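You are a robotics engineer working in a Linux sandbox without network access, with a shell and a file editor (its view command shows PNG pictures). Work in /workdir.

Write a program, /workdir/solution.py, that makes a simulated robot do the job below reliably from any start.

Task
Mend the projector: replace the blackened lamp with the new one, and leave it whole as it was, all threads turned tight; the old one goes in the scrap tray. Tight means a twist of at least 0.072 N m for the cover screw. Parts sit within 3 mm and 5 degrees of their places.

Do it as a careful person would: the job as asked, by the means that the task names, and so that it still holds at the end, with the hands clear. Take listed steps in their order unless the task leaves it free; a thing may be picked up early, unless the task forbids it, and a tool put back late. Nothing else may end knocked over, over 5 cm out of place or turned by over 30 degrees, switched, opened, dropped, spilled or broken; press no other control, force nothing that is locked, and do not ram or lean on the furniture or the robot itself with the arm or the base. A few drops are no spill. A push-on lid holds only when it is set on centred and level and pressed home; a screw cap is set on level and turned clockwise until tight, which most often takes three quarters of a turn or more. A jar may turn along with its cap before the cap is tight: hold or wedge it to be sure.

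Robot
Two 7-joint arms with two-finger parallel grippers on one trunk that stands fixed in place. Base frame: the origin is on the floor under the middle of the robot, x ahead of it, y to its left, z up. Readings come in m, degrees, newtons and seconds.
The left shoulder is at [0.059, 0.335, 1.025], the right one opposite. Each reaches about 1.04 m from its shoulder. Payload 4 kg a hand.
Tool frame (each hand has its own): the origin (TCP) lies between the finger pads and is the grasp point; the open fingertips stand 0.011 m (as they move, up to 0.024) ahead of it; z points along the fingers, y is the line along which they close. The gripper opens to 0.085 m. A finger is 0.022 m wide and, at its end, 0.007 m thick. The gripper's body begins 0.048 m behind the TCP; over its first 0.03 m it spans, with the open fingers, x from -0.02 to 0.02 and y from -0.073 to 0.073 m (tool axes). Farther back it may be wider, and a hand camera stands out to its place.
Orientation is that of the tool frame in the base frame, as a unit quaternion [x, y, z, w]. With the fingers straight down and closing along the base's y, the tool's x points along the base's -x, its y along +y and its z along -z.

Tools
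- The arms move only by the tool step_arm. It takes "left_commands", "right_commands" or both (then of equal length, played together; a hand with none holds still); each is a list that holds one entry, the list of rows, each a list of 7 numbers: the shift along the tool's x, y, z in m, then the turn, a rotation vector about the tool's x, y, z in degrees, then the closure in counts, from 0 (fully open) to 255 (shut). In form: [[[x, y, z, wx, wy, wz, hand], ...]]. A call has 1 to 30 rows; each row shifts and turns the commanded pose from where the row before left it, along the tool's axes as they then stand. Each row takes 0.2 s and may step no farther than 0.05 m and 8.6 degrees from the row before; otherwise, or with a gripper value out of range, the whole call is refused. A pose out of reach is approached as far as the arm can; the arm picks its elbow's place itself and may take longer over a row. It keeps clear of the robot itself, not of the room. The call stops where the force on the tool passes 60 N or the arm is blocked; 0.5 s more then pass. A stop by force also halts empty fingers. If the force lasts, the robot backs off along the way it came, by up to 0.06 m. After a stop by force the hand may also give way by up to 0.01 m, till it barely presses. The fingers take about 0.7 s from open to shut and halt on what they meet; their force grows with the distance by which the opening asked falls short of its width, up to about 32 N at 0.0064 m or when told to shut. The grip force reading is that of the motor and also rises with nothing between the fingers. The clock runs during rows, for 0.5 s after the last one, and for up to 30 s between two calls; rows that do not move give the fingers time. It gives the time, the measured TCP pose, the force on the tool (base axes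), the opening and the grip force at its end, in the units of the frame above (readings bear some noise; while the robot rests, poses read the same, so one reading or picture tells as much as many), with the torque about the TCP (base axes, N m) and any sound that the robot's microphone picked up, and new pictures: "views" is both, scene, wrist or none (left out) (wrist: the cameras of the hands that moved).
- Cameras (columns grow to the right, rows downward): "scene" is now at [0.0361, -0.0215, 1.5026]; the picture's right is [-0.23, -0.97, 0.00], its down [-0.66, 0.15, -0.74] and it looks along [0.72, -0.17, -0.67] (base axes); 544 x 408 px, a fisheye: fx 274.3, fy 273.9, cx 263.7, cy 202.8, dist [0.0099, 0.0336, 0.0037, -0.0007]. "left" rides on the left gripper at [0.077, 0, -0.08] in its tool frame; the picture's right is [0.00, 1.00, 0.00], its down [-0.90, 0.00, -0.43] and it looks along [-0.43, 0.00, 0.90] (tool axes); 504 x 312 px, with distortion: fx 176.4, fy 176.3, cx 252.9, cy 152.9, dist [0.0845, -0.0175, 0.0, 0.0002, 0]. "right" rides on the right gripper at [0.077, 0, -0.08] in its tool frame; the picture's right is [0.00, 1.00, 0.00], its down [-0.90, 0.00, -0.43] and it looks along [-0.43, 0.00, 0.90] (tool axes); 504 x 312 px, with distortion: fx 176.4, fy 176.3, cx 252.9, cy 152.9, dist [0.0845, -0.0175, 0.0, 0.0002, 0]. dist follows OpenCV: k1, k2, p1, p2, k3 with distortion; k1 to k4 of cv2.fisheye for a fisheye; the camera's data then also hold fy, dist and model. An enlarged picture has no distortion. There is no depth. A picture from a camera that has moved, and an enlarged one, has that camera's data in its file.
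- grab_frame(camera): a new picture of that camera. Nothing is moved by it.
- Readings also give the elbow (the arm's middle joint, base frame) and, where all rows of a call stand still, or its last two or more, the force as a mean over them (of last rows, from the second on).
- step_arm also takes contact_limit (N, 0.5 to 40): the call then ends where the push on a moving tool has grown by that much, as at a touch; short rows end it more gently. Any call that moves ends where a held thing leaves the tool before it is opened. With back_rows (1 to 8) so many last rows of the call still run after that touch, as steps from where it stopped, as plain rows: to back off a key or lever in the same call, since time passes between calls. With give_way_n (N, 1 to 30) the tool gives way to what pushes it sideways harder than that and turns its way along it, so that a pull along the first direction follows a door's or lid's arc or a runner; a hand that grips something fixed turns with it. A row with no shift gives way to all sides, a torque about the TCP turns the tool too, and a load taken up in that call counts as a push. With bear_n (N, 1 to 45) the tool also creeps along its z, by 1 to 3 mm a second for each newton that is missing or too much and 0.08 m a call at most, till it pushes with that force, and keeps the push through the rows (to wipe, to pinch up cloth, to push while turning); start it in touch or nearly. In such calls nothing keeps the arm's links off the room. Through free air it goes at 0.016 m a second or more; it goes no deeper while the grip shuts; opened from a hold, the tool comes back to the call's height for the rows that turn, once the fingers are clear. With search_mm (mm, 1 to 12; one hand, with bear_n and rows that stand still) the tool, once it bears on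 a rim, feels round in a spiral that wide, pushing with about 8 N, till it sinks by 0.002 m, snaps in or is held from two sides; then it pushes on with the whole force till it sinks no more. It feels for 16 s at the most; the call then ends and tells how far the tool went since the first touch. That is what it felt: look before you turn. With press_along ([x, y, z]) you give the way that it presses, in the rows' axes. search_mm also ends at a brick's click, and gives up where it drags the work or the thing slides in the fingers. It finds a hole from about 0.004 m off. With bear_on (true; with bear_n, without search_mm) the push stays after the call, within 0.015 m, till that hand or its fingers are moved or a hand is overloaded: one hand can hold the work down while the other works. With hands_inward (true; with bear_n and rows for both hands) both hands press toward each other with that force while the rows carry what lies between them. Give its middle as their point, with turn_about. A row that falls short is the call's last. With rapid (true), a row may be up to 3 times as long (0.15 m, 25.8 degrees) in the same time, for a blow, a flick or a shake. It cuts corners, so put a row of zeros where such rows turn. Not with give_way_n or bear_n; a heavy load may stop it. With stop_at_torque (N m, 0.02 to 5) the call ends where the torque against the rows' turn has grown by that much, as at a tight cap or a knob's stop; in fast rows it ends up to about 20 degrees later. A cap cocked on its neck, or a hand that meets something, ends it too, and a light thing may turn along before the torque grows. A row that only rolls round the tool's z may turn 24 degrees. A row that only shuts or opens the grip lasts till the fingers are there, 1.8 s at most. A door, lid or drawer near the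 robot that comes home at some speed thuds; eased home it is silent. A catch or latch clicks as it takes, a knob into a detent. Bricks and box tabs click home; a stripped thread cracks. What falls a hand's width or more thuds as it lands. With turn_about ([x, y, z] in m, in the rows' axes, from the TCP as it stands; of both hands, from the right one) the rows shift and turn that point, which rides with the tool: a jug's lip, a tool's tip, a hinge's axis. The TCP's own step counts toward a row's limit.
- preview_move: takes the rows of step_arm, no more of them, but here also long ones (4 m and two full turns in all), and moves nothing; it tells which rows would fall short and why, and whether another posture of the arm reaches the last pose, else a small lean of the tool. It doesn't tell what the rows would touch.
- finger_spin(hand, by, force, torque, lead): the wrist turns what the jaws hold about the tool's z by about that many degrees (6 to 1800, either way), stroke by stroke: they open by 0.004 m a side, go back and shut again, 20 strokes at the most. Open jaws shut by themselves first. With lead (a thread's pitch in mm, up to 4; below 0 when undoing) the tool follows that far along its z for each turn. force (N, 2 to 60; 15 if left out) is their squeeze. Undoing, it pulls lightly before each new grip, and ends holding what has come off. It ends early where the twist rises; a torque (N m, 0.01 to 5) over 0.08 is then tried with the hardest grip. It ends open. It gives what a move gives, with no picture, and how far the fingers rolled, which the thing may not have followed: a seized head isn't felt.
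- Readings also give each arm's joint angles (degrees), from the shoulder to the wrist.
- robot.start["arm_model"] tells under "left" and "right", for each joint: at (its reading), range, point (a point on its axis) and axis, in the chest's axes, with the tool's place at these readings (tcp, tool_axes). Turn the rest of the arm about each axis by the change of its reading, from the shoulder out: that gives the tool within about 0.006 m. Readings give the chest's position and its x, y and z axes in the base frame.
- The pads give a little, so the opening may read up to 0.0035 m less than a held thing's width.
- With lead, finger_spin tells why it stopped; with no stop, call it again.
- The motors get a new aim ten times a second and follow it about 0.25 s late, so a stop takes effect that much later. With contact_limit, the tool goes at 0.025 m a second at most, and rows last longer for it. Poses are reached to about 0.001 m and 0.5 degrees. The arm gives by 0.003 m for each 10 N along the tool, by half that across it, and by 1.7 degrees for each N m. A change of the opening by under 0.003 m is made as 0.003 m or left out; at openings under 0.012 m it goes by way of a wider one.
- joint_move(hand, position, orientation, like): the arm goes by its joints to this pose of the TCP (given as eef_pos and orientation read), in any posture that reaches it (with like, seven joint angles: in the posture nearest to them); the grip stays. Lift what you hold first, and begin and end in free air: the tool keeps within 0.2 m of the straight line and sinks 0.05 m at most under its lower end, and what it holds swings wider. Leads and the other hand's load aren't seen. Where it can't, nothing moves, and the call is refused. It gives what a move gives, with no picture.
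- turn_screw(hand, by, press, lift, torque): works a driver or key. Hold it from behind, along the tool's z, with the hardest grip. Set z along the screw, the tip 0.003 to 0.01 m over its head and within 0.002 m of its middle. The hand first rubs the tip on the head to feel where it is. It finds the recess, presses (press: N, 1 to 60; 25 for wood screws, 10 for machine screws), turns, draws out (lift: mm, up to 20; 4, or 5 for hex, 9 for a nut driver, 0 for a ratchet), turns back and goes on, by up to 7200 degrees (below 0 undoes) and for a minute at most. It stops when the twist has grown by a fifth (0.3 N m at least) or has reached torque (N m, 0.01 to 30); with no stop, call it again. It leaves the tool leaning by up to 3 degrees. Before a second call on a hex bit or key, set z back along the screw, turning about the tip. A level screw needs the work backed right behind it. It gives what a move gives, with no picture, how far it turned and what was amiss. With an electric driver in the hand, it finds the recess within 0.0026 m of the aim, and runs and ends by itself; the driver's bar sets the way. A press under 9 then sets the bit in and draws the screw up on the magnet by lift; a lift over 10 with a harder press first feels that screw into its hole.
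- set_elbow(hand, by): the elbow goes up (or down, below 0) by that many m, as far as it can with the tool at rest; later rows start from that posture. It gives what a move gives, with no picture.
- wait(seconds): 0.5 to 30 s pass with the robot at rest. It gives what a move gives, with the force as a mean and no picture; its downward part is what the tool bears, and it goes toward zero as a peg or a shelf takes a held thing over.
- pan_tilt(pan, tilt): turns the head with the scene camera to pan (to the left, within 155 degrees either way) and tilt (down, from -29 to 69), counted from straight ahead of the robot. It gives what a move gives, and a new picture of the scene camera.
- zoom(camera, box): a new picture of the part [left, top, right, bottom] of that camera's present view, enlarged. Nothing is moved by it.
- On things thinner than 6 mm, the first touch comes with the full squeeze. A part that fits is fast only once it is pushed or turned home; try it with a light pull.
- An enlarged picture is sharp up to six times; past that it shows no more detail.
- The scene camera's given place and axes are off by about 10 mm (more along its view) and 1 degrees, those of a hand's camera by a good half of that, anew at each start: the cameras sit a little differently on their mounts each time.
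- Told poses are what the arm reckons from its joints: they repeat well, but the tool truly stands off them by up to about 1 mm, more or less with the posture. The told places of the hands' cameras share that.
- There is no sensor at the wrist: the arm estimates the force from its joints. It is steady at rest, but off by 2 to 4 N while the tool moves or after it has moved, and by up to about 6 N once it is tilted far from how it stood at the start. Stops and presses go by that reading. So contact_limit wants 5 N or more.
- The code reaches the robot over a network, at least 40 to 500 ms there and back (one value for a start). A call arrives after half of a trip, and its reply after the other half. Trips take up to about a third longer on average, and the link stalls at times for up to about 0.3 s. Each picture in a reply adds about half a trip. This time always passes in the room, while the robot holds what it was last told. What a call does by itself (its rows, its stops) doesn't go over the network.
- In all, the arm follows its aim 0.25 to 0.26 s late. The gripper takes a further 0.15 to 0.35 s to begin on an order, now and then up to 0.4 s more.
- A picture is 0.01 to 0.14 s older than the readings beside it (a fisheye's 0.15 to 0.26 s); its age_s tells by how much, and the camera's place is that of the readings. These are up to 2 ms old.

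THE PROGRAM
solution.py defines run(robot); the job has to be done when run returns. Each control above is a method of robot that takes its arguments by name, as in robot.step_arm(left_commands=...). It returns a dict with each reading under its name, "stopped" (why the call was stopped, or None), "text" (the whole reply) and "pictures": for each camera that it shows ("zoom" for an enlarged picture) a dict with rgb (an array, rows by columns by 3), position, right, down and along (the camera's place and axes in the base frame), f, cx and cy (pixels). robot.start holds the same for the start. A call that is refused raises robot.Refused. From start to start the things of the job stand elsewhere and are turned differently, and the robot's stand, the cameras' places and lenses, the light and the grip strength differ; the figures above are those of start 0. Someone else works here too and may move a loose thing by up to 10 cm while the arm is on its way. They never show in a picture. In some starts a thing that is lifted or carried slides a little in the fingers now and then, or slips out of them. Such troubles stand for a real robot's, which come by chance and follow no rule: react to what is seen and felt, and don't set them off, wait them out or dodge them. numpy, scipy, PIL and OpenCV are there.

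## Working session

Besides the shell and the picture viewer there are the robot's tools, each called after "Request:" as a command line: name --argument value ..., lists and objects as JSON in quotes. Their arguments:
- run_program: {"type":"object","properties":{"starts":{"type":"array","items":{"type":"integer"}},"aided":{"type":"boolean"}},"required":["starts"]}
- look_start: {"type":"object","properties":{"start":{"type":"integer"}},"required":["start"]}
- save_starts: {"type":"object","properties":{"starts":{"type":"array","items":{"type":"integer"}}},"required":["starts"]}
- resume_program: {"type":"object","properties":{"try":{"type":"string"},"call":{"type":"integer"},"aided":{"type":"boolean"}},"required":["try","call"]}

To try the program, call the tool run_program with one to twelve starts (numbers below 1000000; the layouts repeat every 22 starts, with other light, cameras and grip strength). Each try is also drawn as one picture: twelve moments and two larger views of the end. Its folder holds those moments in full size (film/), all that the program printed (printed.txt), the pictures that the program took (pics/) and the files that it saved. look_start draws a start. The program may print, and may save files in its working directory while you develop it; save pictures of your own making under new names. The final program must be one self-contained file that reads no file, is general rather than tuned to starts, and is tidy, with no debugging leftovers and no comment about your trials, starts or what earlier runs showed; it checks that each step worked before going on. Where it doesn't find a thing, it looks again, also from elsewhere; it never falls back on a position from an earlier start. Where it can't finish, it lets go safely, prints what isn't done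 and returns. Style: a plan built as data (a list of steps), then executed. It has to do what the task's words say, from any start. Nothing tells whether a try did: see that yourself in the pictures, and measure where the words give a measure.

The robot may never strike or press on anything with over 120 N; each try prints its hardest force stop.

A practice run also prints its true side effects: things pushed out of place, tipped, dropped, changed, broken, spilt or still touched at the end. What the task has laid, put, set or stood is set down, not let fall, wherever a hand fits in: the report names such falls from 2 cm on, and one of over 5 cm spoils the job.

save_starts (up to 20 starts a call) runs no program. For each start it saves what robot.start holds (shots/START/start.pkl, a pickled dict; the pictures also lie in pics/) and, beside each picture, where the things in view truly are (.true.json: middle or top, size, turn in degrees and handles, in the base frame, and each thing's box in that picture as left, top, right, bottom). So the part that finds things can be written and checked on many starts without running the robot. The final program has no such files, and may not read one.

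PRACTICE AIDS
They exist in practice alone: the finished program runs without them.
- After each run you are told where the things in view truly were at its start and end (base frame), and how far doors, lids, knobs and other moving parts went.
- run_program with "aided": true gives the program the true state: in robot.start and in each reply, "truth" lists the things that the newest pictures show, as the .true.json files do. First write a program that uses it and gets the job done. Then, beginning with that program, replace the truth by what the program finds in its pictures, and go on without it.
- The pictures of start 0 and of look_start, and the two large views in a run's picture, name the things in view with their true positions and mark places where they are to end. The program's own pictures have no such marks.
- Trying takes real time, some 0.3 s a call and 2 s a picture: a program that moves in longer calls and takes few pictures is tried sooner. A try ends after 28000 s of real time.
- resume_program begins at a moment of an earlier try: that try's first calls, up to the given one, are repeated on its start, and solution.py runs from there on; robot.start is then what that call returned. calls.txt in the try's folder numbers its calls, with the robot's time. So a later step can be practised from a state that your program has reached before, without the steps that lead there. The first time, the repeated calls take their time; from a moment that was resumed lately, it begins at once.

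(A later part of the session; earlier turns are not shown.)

View /workdir/pics/m.png

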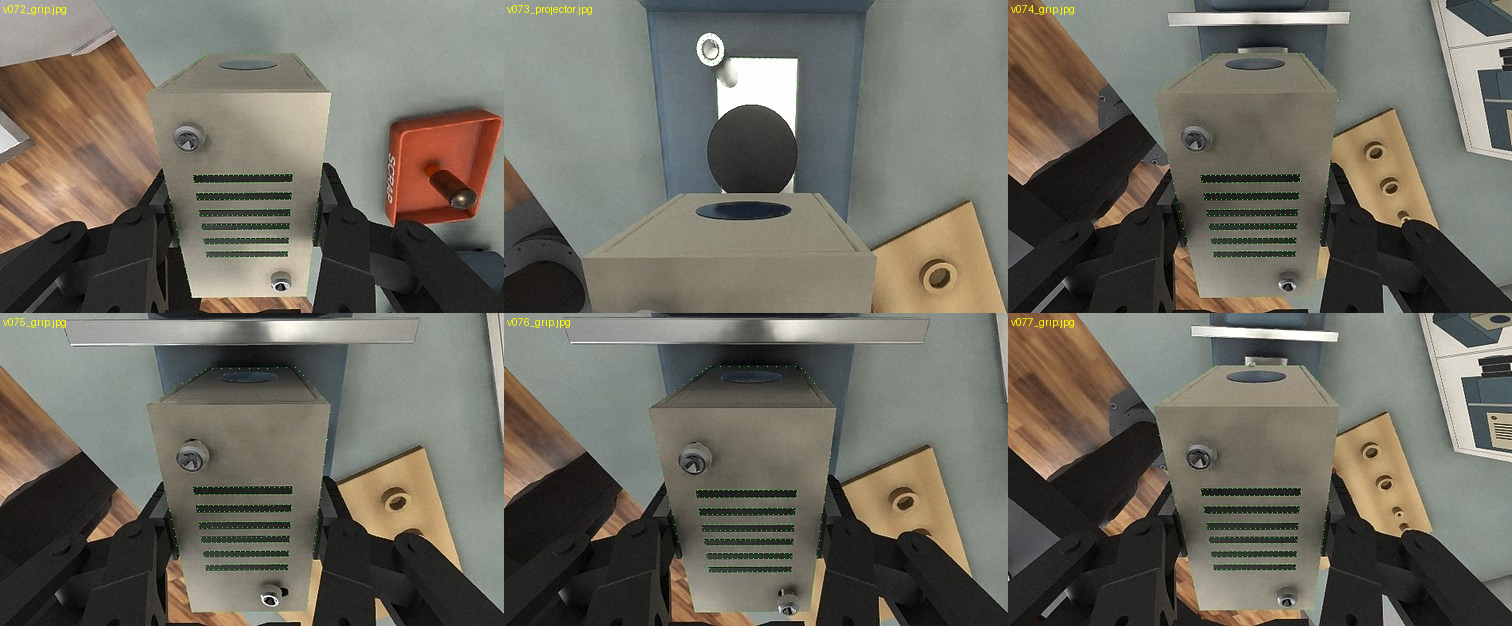

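```bash
cd /workdir && wc -l src/* && cat src/00_head* src/10_parts* src/20_vision*
```

```text
  115 src/00_head.py
  162 src/10_parts.py
  214 src/20_vision.py
  355 src/30_arm.py
  401 src/40_bench.py
  347 src/50_job.py
   58 src/60_plan.py
 1652 total
"""Replace the projector's blackened lamp with the new one.

The head camera finds the parts and the hand cameras measure them, both by matching known outlines.  The stubby
screwdriver breaks the cover screws loose and gives them their last, tight turn; the fingers spin them out and in.
While they are loose, the screws ride in the holes of the cover.

Lengths are in metres and angles in degrees.  A pose is a 4 x 4 matrix, in the base frame unless said otherwise.
"""
from collections import namedtuple
from functools import lru_cache
from itertools import product, takewhile

import cv2
import numpy as np
from scipy.linalg import block_diag
from scipy.ndimage import map_coordinates
from scipy.spatial import ConvexHull
from scipy.spatial.transform import Rotation


class Trouble(Exception):
    """A step did not work."""


# ---------------------------------------------------------------------------------------------------- geometry

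X, Y, Z = np.eye(3)
MM = 0.001


def frame(position=(0, 0, 0), axes=np.eye(3)):
    pose = np.eye(4)
    pose[:3, :3], pose[:3, 3] = axes, position
    return pose


def turn(vector):
    """The pose that turns by a rotation vector."""
    return frame(axes=Rotation.from_rotvec(vector, degrees=True).as_matrix())


def turn_of(pose):
    return Rotation.from_matrix(pose[:3, :3]).as_rotvec(degrees=True)


def turned_about(pose, point, vector):
    return frame(point) @ turn(vector) @ frame(-np.asarray(point)) @ pose


def shifted(pose, by):
    return frame(by) @ pose


def at_least(pose, height):
    return shifted(pose, max(height - pose[2, 3], 0) * Z)


def inverse(pose):
    return np.linalg.inv(pose)


def apply(pose, points):
    return np.asarray(points) @ pose[:3, :3].T + pose[:3, 3]


def unit(vector):
    return vector / (np.linalg.norm(vector, axis=-1, keepdims=True) + 1e-12)


def distance(a, b):
    return float(np.linalg.norm(np.subtract(a, b)))


def level_distance(a, b):
    return np.linalg.norm(np.subtract(a, b)[..., :2], axis=-1)


def angle_between(a, b):
    return np.degrees(np.arccos(np.clip(np.sum(unit(a) * unit(b), axis=-1), -1, 1)))


def swing_between(a, b):
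    """The least rotation vector that takes direction a to direction b."""
    return unit(np.cross(a, b)) * angle_between(a, b)


def bearing(vector):
    return np.degrees(np.arctan2(vector[1], vector[0]))


def wrapped(angle, period=360):
    return (angle + period / 2) % period - period / 2


def pointing(heading, tilt=0, roll=0):
    """A hand that points down, leans by tilt towards heading and is rolled; unrolled, its camera trails."""
    return frame(axes=Rotation.from_euler("ZYZ", [heading, 180 - tilt, roll], degrees=True).as_matrix())


def gap_between(a, b):
    """How far apart two boxes are at least; each is given by its eight corners."""
    sides_a, sides_b = unit(a[[1, 2, 4]] - a[0]), unit(b[[1, 2, 4]] - b[0])
    axes = np.vstack([sides_a, sides_b, unit(np.cross(sides_a[:, None], sides_b).reshape(9, 3))])
    a, b = a @ axes.T, b @ axes.T
    return np.maximum(a.min(axis=0) - b.max(axis=0), b.min(axis=0) - a.max(axis=0)).max()


def freedom(shifts, turns, axes=np.eye(3)):
    """How far a pose may be off: in millimetres along each axis, and in degrees about it."""
    return block_diag(axes * shifts * MM, axes * np.radians(turns))


def is_near(pose, other, within, degrees):
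    error = inverse(pose) @ other
    return np.linalg.norm(error[:3, 3]) < within and np.linalg.norm(turn_of(error)) < degrees


# ---------------------------------------------------------------------------------------------------- the parts

# A tint is a mix of red, green and blue that is higher on a shape than round it.
DARK, LIGHT = (-.33, -.33, -.33), (.33, .33, .33)
RED, AMBER, BLUE, STEEL = (.8, -1, 0), (.4, 0, -.9), (-1, -.4, 1.2), (1.3, 0, -1)
ANY, HIDES = None, ()  # any edge will do; the shape only hides others


class Shape:
    """A convex body or patch, or a single edge with the tint on its right.  Its points are given in millimetres."""

    def __init__(self, points, tint):
        self.points, self.tint = MM * np.array(points, float), tint
        self.box = np.array(list(product(*zip(self.points.min(axis=0), self.points.max(axis=0)))))
        self.solid = np.linalg.matrix_rank(self.points - self.points[0], 1e-6) == 3
        if self.solid:
            self.faces = np.unique(ConvexHull(self.points).equations.round(7), axis=0) + [0, 0, 0, 0.1 * MM]

    def hides(self, eye, points):
        if not self.solid:
            return np.zeros(len(points), bool)
        start, end = self.faces @ np.append(eye, 1), points @ self.faces[:, :3].T + self.faces[:, 3]
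        crossing = start / (start - end + 1e-15)
        enters = np.where(start > 0, np.where(end < 0, crossing, 1), 0).max(axis=1)
        return enters < np.where((start <= 0) & (end > 0), crossing, 1).min(axis=1)


def in_sight(eye, points, in_the_way):
    """Which of the points can be seen past the (shapes, pose) pairs."""
    seen = np.ones(len(points), bool)
    for shapes, pose in in_the_way:
        back = inverse(pose)
        local_eye, local_points = apply(back, eye), apply(back, points)
        for shape in shapes:
            seen &= ~shape.hides(local_eye, local_points)
    return seen


def lathe(profile, tint, at=(0, 0), squareness=2):
    """A body round the z axis, from (height, radius) pairs."""
    angles = np.linspace(0, 2 * np.pi, 32, endpoint=False)
    ring = np.stack([np.cos(angles), np.sin(angles)], axis=1)
    ring = ring / np.linalg.norm(ring, squareness, axis=1, keepdims=True)
    return Shape([(*(at + radius * way), height) for height, radius in profile for way in ring], tint)


def block(xs, ys, zs, tint=HIDES):
    return Shape(list(product(xs, ys, zs)), tint)


def finger_edges(*edges):
    return [Shape(ends, DARK) for a, b in edges for ends in ([a, b], np.multiply([b, a], [1, -1, 1]))]


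def middle_of(shapes):
    corners = np.vstack([shape.box for shape in shapes])
    return (corners.min(axis=0) + corners.max(axis=0)) / 2


# The open fingers as their own camera sees them, in the tool frame.
FINGER_RIMS = finger_edges(
    [(9.56, -49.3, 9.38), (9.56, -43.7, 9.38)], [(6, -42.5, 11), (-5, -42.5, 11)],
    [(-10.91, -42.5, 3), (-10.91, -42.5, -24)], [(-10.91, -43.5, -26.25), (-10.91, -46, -26.25)],
    [(7, -55.77, -22), (7, -55.77, -11)], [(7, -68.44, -33.77), (7, -62.34, -31.56)])
FINGER_SEAMS = finger_edges(
    [(10.91, -43.95, -23), (10.91, -43.95, 4)], [(10.91, -48.9, -26.36), (10.91, -45.1, -26.36)],
    [(10.91, -49.05, -8), (10.91, -49.05, -24)])

# The projector and all that sits in it share one frame: on the deck, under the middle of the lamp; the lens is to -x.
DECK_HEIGHT, COVER_SKIRT, COVER_TOP, HEAD_HEIGHT = 0.0672, 0.0047, 0.0763, 0.0035
POSTS = [(36.5, 15), (-36.5, -15)]
GATE = block((-73, -66), (-52, 52), (-5, 73))
PROJECTOR = [
    block((-136, 58), (-58, 58), (-57, -5), BLUE), block((-132, -73), (-30, 30), (-5, 59), BLUE), GATE,
    block((-179, -132), (-19, 19), (15, 53), DARK), lathe([(0, 15.1), (12.9, 15.1)], HIDES),
    *[lathe([(0, 4.5), (72, 4.5)], HIDES, at) for at in POSTS]]
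DECK = [
    block((-45.4, 45.4), (-23, 23), [0], STEEL), lathe([(12.9, 15.1)], ANY), lathe([(12.9, 8.4)], DARK),
    *[lathe([(72, 4.5)], ANY, at) for at in POSTS], *[shape for shape in PROJECTOR if shape.tint is HIDES]]
COVER = [
    block((-49.9, 49.9), (-27, 27), (-4.7, 76.3), ANY),
    *[block((x - 1.48, x + 1.48), (-16.9, 16.9), [76.3], DARK) for x in 7.755 * np.arange(-2.5, 3)],
    *[block((-33.6, 33.6), [y], (z - 1.6, z + 1.6), DARK) for y in (-27, 27) for z in 42.2 + 8 * np.arange(-2, 3)]]
SHIELD = [lathe([(0, 19.5), (17.5, 19.5)], DARK), lathe([(17.5, 19.5), (44.6, 19.5)], ANY),
          lathe([(44.6, 19.5), (65.7, 19.5), (66, 18.3)], DARK)]
LAMP_ENDS = [lathe([(0, 6.2), (0.6, 7.75), (16.1, 7.75)], AMBER),
             lathe([(48.9, 12.35), (52.7, 12.35), (55.5, 9.2), (57, 3)], ANY)]
BULB = [(16.1, 9.7), (19.1, 12.35), (48.9, 12.35)]
QUADRANTS = list(product((-1, 1), (-1, 1)))
TRAY = [Shape([(sx * x, sy * y, z) for x, y in ((70, 45), (65, 50)) for sx, sy in QUADRANTS for z in (0, 25)], RED)]
LEAFLET = [block((-150, 150), (-210, 210), (-5, 0), LIGHT)]

# The screwdriver, from its tip along z, and the four lands between the slots in a screw's head.
DRIVER = [
    lathe([(0, 1), (1.5, 2.2), (3.4, 2.9), (15.4, 2.9)], DARK), lathe([(15.4, 2.8), (42.5, 2.8)], HIDES),
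    lathe([(42.5, 7), (43.8, 12.3), (45.5, 13.7), (54, 12.6)], RED, squareness=2.4),
    lathe([(54, 12.6), (63.3, 16.7), (77.9, 17.4), (88.9, 16.3)], DARK, squareness=2.4),
    lathe([(88.9, 16.3), (90, 14.6), (92.9, 8.8), (95.4, 1)], RED, squareness=2.4)]
LAND = [(.65, .65), (2.75, .65), (2.4, 1.5), (2, 2), (1.5, 2.4), (.65, 2.75)]
CROSS = [Shape([(sx * x, sy * y, 0) for x, y in LAND], ANY) for sx, sy in QUADRANTS]

# How a thing can rest: its pose over the table, and the turns about the vertical that make it look different.
Stance = namedtuple("Stance", "pose turns")
# How it is gripped: its width, the fingers' opening beforehand and the least gap that they need, the height on its
# axis where the pads go, the fingertips' least distance from what it rests on and, for when it lies, the directions
# of the hand's camera from its axis and the hand's leans, best first.
Hold = namedtuple("Hold", "width opening least_gap height floor_gap headings leans")
LYING_LEANS = (45, 40, 50, 35, 30, 25, 20, 10, 0)
BY_BULB = Hold(0.0247, 0.0407, 0.003, 0.036, 0.003, (180, 0), LYING_LEANS)
BY_BASE = Hold(0.0155, 0.0235, -0.008, 0.006, 0.003, (0,), (50, 45))
BY_SLEEVE = Hold(0.039, 0.055, 0.003, 0.056, 0.003, (180, 0), LYING_LEANS)
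BY_SIDES = Hold(0.054, 0.07, 0.003, 0.054, 0.003, (), ())
BY_HANDLE = Hold(0.035, 0.051, 0.003, 0.0735, 0.0065, (180,), (25, 20, 30, 15, 10, 5))


def resting(height, turns, pitch=0):
    return Stance(frame(height * Z) @ turn(pitch * Y), turns)


class Part:
    def __init__(self, name, shapes, stances, *holds):
        self.name, self.shapes, self.stances, self.holds = name, shapes, stances, holds
        self.middle = middle_of(shapes)
        self.radius = max(np.linalg.norm(shape.points - self.middle, axis=1).max() for shape in shapes)
        self.pose = None  # while it is not known, or the part is in a hand
        self.origin = None  # where it was last picked up

    @property
    def centre(self):
        return apply(self.pose, self.middle)

    def places(self, spots, stance, yaws):
        """Its poses when it rests in that stance with its middle over one of the spots."""
        centred = shifted(stance.pose, -apply(stance.pose, self.middle) * [1, 1, 0])
        return [frame(spot) @ turn(yaw * Z) @ centred for spot in spots for yaw in yaws]

    def poses_at(self, spot):
        """The ways in which it can look when it rests on a spot of the table."""
        return [pose for stance in self.stances for pose in self.places([spot], stance, stance.turns)]

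    def is_round(self, pose):
        return is_upright(pose) and len(self.stances[0].turns) == 1

    def slack(self, pose):
        """How far a match may shift and turn it while it rests.  Only a large part's size tells its height well."""
        return freedom((10, 10, 4 if self.radius > 0.1 else 1.5), (0, 0, 0 if self.is_round(pose) else 5))

    def boxes(self, pose):
        return [apply(pose, shape.box) for shape in self.shapes if shape.solid]

    def share_in_sight(self, pose, eye, in_the_way):
        return in_sight(eye, np.vstack(self.boxes(pose)), in_the_way).mean()


def yaw_of(pose):
    return bearing(pose[:3, 1]) - 90


def is_upright(pose):
    return pose[2, 2] > 0.95
# ---------------------------------------------------------------------------------------------------- vision

Match = namedtuple("Match", "pose score")
FAINT_EDGE = 0.012  # a slope of brightness, per pixel, that grain alone can give


class View:
    """An undistorted picture, with the poses of its camera and of the hand or head that took it."""

    def __init__(self, picture, hand, mount):
        self.hand, self.camera = hand, hand @ mount
        self.eye, self.axes = self.camera[:3, 3], self.camera[:3, :3]
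        self.f, self.centre = picture["f"], complex(picture["cx"], picture["cy"])
        self.rgb = picture["rgb"].astype(np.float32) / max(picture["rgb"].mean(), 1)
        self.slopes, self.in_the_way = {}, []

    def project(self, points):
        """Pixels as complex numbers: column + 1j * row."""
        local = (np.asarray(points) - self.eye) @ self.axes
        return self.f * (local[..., 0] + 1j * local[..., 1]) / np.maximum(local[..., 2], MM) + self.centre

    def ray(self, pixel):
        offset = (pixel - self.centre) / self.f
        return unit(self.axes @ [offset.real, offset.imag, 1])

    def shows(self, pixels, margin=0):
        rows, columns = self.rgb.shape[:2]
        return ((pixels.real >= margin) & (pixels.real <= columns - 1 - margin)
                & (pixels.imag >= margin) & (pixels.imag <= rows - 1 - margin))

    def scale(self, point):
        """Pixels per metre at that point."""
        return self.f / max((point - self.eye) @ self.axes[:, 2], MM)

    def slope(self, tint, blur):
        """The way and steepness in which a tint falls off; for tint None, any change, with its angle doubled."""
        if (tint, blur) not in self.slopes:
            image = cv2.GaussianBlur(self.rgb if tint is None else self.rgb @ np.float32(tint), (0, 0), blur)
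            fall = -(cv2.Sobel(image, -1, 1, 0) + 1j * cv2.Sobel(image, -1, 0, 1)) / 8
            if tint is None:
                square = (fall ** 2).mean(axis=2)
                fall = square / np.sqrt(np.abs(square) + 1e-12)
            self.slopes[tint, blur] = fall.astype(np.complex64)
        return self.slopes[tint, blur]

    def edges(self, tint, blur):
        """The slope, with all clear edges made equally steep."""
        if (tint, -blur) not in self.slopes:
            fall = self.slope(tint, blur)
            self.slopes[tint, -blur] = fall / np.hypot(np.abs(fall), np.float32(FAINT_EDGE / blur))
        return self.slopes[tint, -blur]


def told_axes(picture):
    return Rotation.from_matrix(np.stack([picture["right"], picture["down"], picture["along"]], axis=1)).as_matrix()


def best(matches):
    return max(matches, key=lambda match: match.score, default=Match(None, -1))


def ranked(matches):
    return sorted(matches, key=lambda match: -match.score)


def pick_up_pixels(image, pixels):
    return map_coordinates(image, [pixels.imag, pixels.real], order=1)


def outline(view, shapes, pose, spacing):
    """For each tint: points along the visible outline of its shapes, with their pixels and outward normals."""
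    tints, points, normals = [], [], []
    for shape in shapes:
        if shape.tint is HIDES:
            continue
        corners = view.project(apply(pose, shape.points))
        hull = cv2.convexHull(np.float32([corners.real, corners.imag]).T.copy(), returnPoints=False)[:, 0]
        loop = np.array([0, 1]) if len(corners) == 2 else np.append(hull, hull[0])
        run = np.append(0, np.cumsum(np.abs(np.diff(corners[loop]))))
        area = abs(np.sum(corners[loop[:-1]].conj() * corners[loop[1:]]).imag) / 2
        if len(corners) > 2 and not shape.solid and area < 1.7 * run[-1]:
            continue  # a patch too thin to be made out
        count = int(np.clip(run[-1] / spacing, 3, 80))
        at = np.interp((np.arange(count) + 0.5) * run[-1] / count, run, np.arange(len(loop)))
        side = np.minimum(at.astype(int), len(loop) - 2)
        a, b, share = loop[side], loop[side + 1], (at - side)[:, None]
        tints += [shape.tint] * count
        points.append(apply(pose, shape.points[a] * (1 - share) + shape.points[b] * share))
        normals.append(-1j * np.exp(1j * np.angle(corners[b] - corners[a])))
    if not tints:
        return []
    points, normals = np.vstack(points), np.concatenate(normals)
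    seen = in_sight(view.eye, points, [*view.in_the_way, (shapes, pose)])
    groups = {tint: seen & [tint == other for other in tints] for tint in dict.fromkeys(tints)}
    return [(tint, points[group], view.project(points[group]), normals[group])
            for tint, group in groups.items() if group.any()]


def agreement(slope, normals, tint):
    return (slope * np.conj(normals if tint else normals ** 2)).real


def score(view, shapes, pose):
    """How well the picture's edges run along the outline: 0 by chance, 1 at best."""
    votes = [agreement(pick_up_pixels(view.edges(tint, 1.2), pixels), normals, tint)[view.shows(pixels, 2)]
             for tint, _, pixels, normals in outline(view, shapes, pose, 3)]
    votes = np.concatenate(votes + [[]])
    return float(votes.sum() / max(len(votes), 25))


def slide(view, shapes, pose, reach, blur, normal=Z):
    """The best match that is found by shifting the pose up to reach, in a plane with that normal."""
    middle = apply(pose, middle_of(shapes))
    span = int(reach * view.scale(middle)) + 2
    rows, columns = view.rgb.shape[:2]
    votes, count = np.zeros((2 * span + 1, 2 * span + 1), np.float32), 0
    for tint, _, pixels, normals in outline(view, shapes, pose, 2.5 * blur):
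        edges = view.edges(tint, blur)
        count += len(pixels)
        for pixel, weight in zip(np.round(pixels), np.conj(normals if tint else normals ** 2).astype(np.complex64)):
            top, left = int(pixel.imag) - span, int(pixel.real) - span
            r0, r1 = max(top, 0), min(top + 2 * span + 1, rows)
            c0, c1 = max(left, 0), min(left + 2 * span + 1, columns)
            if r0 < r1 and c0 < c1:
                votes[r0 - top:r1 - top, c0 - left:c1 - left] += (edges[r0:r1, c0:c1] * weight).real
    row, column = np.unravel_index(votes.argmax(), votes.shape)
    ray = view.ray(view.project(middle) + complex(column - span, row - span))
    moved = view.eye + ray * ((middle - view.eye) @ normal) / (ray @ normal)
    return Match(shifted(pose, moved - middle), float(votes.max()) / max(count, 15))


def fit(views, shapes, pose, slack, reaches=(6, 4, 3, 2, 1.5), pivot=None):
    """Draw the outline onto the nearest edges, looking for them less far in each round."""
    moved = np.zeros(6)
    for reach in reaches:
        about = apply(pose, middle_of(shapes)) if pivot is None else pivot
        steps = np.arange(-reach - 0.5, reach + 0.6, 0.5)
        levers, gaps = [np.zeros((0, 6))], [np.zeros(0)]
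        for view in views:
            for tint, points, pixels, normals in outline(view, shapes, pose, 4):
                line = pixels[:, None] + steps * normals[:, None]
                steep = agreement(pick_up_pixels(view.slope(tint, 1.2), line), normals[:, None], tint)
                peak = steep[:, 1:-1].argmax(axis=1) + 1
                before, best, after = (steep[np.arange(len(peak)), peak + k] for k in (-1, 0, 1))
                gap = steps[peak] + 0.25 * (before - after) / np.minimum(before - 2 * best + after, -1e-9)
                good = (best > FAINT_EDGE) & (best >= np.maximum(before, after)) & view.shows(pixels, reach + 2)
                offset = (pixels - view.centre) / view.f
                push = np.stack([normals.real, normals.imag, -(offset * np.conj(normals)).real], axis=1) @ view.axes.T
                push *= (view.f / np.maximum((points - view.eye) @ view.axes[:, 2], MM))[:, None]
                levers.append(np.hstack([push, np.cross(points - about, push)])[good] @ slack)
                gaps.append(gap[good])
        levers, gaps, step = np.vstack(levers), np.concatenate(gaps), np.zeros(6)
        for _ in range(5):
            weights = 1 / (1 + (3 * (gaps - levers @ step) / reach) ** 2)
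            step = np.linalg.solve((levers.T * weights) @ levers + np.eye(6), (levers.T * weights) @ gaps - moved)
        moved += step
        shift, spin = np.split(slack @ step, 2)
        pose = shifted(turned_about(pose, about, np.degrees(spin)), shift)
    return Match(pose, float(np.mean([score(view, shapes, pose) for view in views])))


def locate(view, shapes, guesses, reach, slack):
    """The best match within reach of one of the guesses, the likeliest first; slack gives a pose's freedom."""
    blur = float(np.clip(round(1.5 * MM * view.scale(guesses[0][:3, 3])), 1, 3))
    rough = ranked(slide(view, shapes, guess, reach, blur) for guess in guesses)
    return best(fit([view], shapes, pose, slack(pose)) for pose in [guesses[0]] + [match.pose for match in rough[:3]])


def spots_round(centre, radius, spacing):
    ticks = spacing * np.arange(-int(radius / spacing), int(radius / spacing) + 1)
    return centre + np.dstack([*np.meshgrid(ticks, ticks), np.zeros((len(ticks),) * 2)])


def sightings(views, part, shapes, centre, radius):
    """Rough matches for a part that rests within radius of a spot, best first.  The last view is the widest."""
    spacing, found = max(0.5 * part.radius, 0.07), []
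    for spot in spots_round(centre, radius + spacing / 2, spacing).reshape(-1, 3):
        poses = part.poses_at(spot)
        middle = apply(poses[0], part.middle)
        margins = [(part.radius + spacing / 2) * view.scale(middle) for view in views[:-1]] + [0]
        view = next((v for v, margin in zip(views, margins) if v.shows(v.project(middle), margin)), None)
        if not view or distance(spot, centre) > radius + spacing / 2:
            continue
        if part.share_in_sight(poses[0], view.eye, view.in_the_way) > 0.3:
            blur = float(np.clip(round(0.06 * part.radius * view.scale(middle)), 1, 3))
            hidden, view.in_the_way = view.in_the_way, []
            matches = ranked(slide(view, shapes, pose, 0.6 * spacing, blur) for pose in poses)
            found += [(match, view) for match in matches[:2]]
            view.in_the_way = hidden
    found.sort(key=lambda pair: -pair[0].score)
    fitted = [fit([view], shapes, match.pose, part.slack(match.pose), (8, 6, 4, 3, 2)) for match, view in found[:16]]
    distinct = []
    for match in ranked(fitted):
        if all(distance(match.pose[:3, 3], other.pose[:3, 3]) > 0.03 for other in distinct):
            distinct.append(match)
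    return distinct


def bare_room(view, spots, sample):
    """For a grid of spots: how many cells it is to the rim of the plain surface that most of the sample lies on."""
    pixels, image = view.project(spots), np.log(0.02 + cv2.GaussianBlur(view.rgb, (0, 0), 1))
    colours = np.dstack([pick_up_pixels(image[..., channel], pixels) for channel in range(3)])
    edges = pick_up_pixels(np.abs(view.slope(None, 1)), pixels)

    def alike(some, colour, tolerance=0.12):
        return (np.ptp(some - colour, axis=-1) < tolerance) & (abs(some[..., 1] - colour[1]) < 0.35)

    sample = sample & alike(colours, max(colours[sample][::10], key=lambda one: alike(colours[sample], one).sum()))
    usual = np.median(colours[sample], axis=0)
    grain = np.percentile(np.ptp(colours[sample] - usual, axis=-1), 30)
    bare = view.shows(pixels, 3) & alike(colours, usual, 0.015 + 4.3 * grain)
    bare &= edges < 0.02 + 3 * np.median(edges[sample])
    patches = cv2.connectedComponents(cv2.erode(np.uint8(bare), np.ones((3, 3))), connectivity=4)[1]
    return 1 + cv2.distanceTransform(np.uint8((patches > 0) & np.isin(patches, patches[sample])), cv2.DIST_L2, 5)
```

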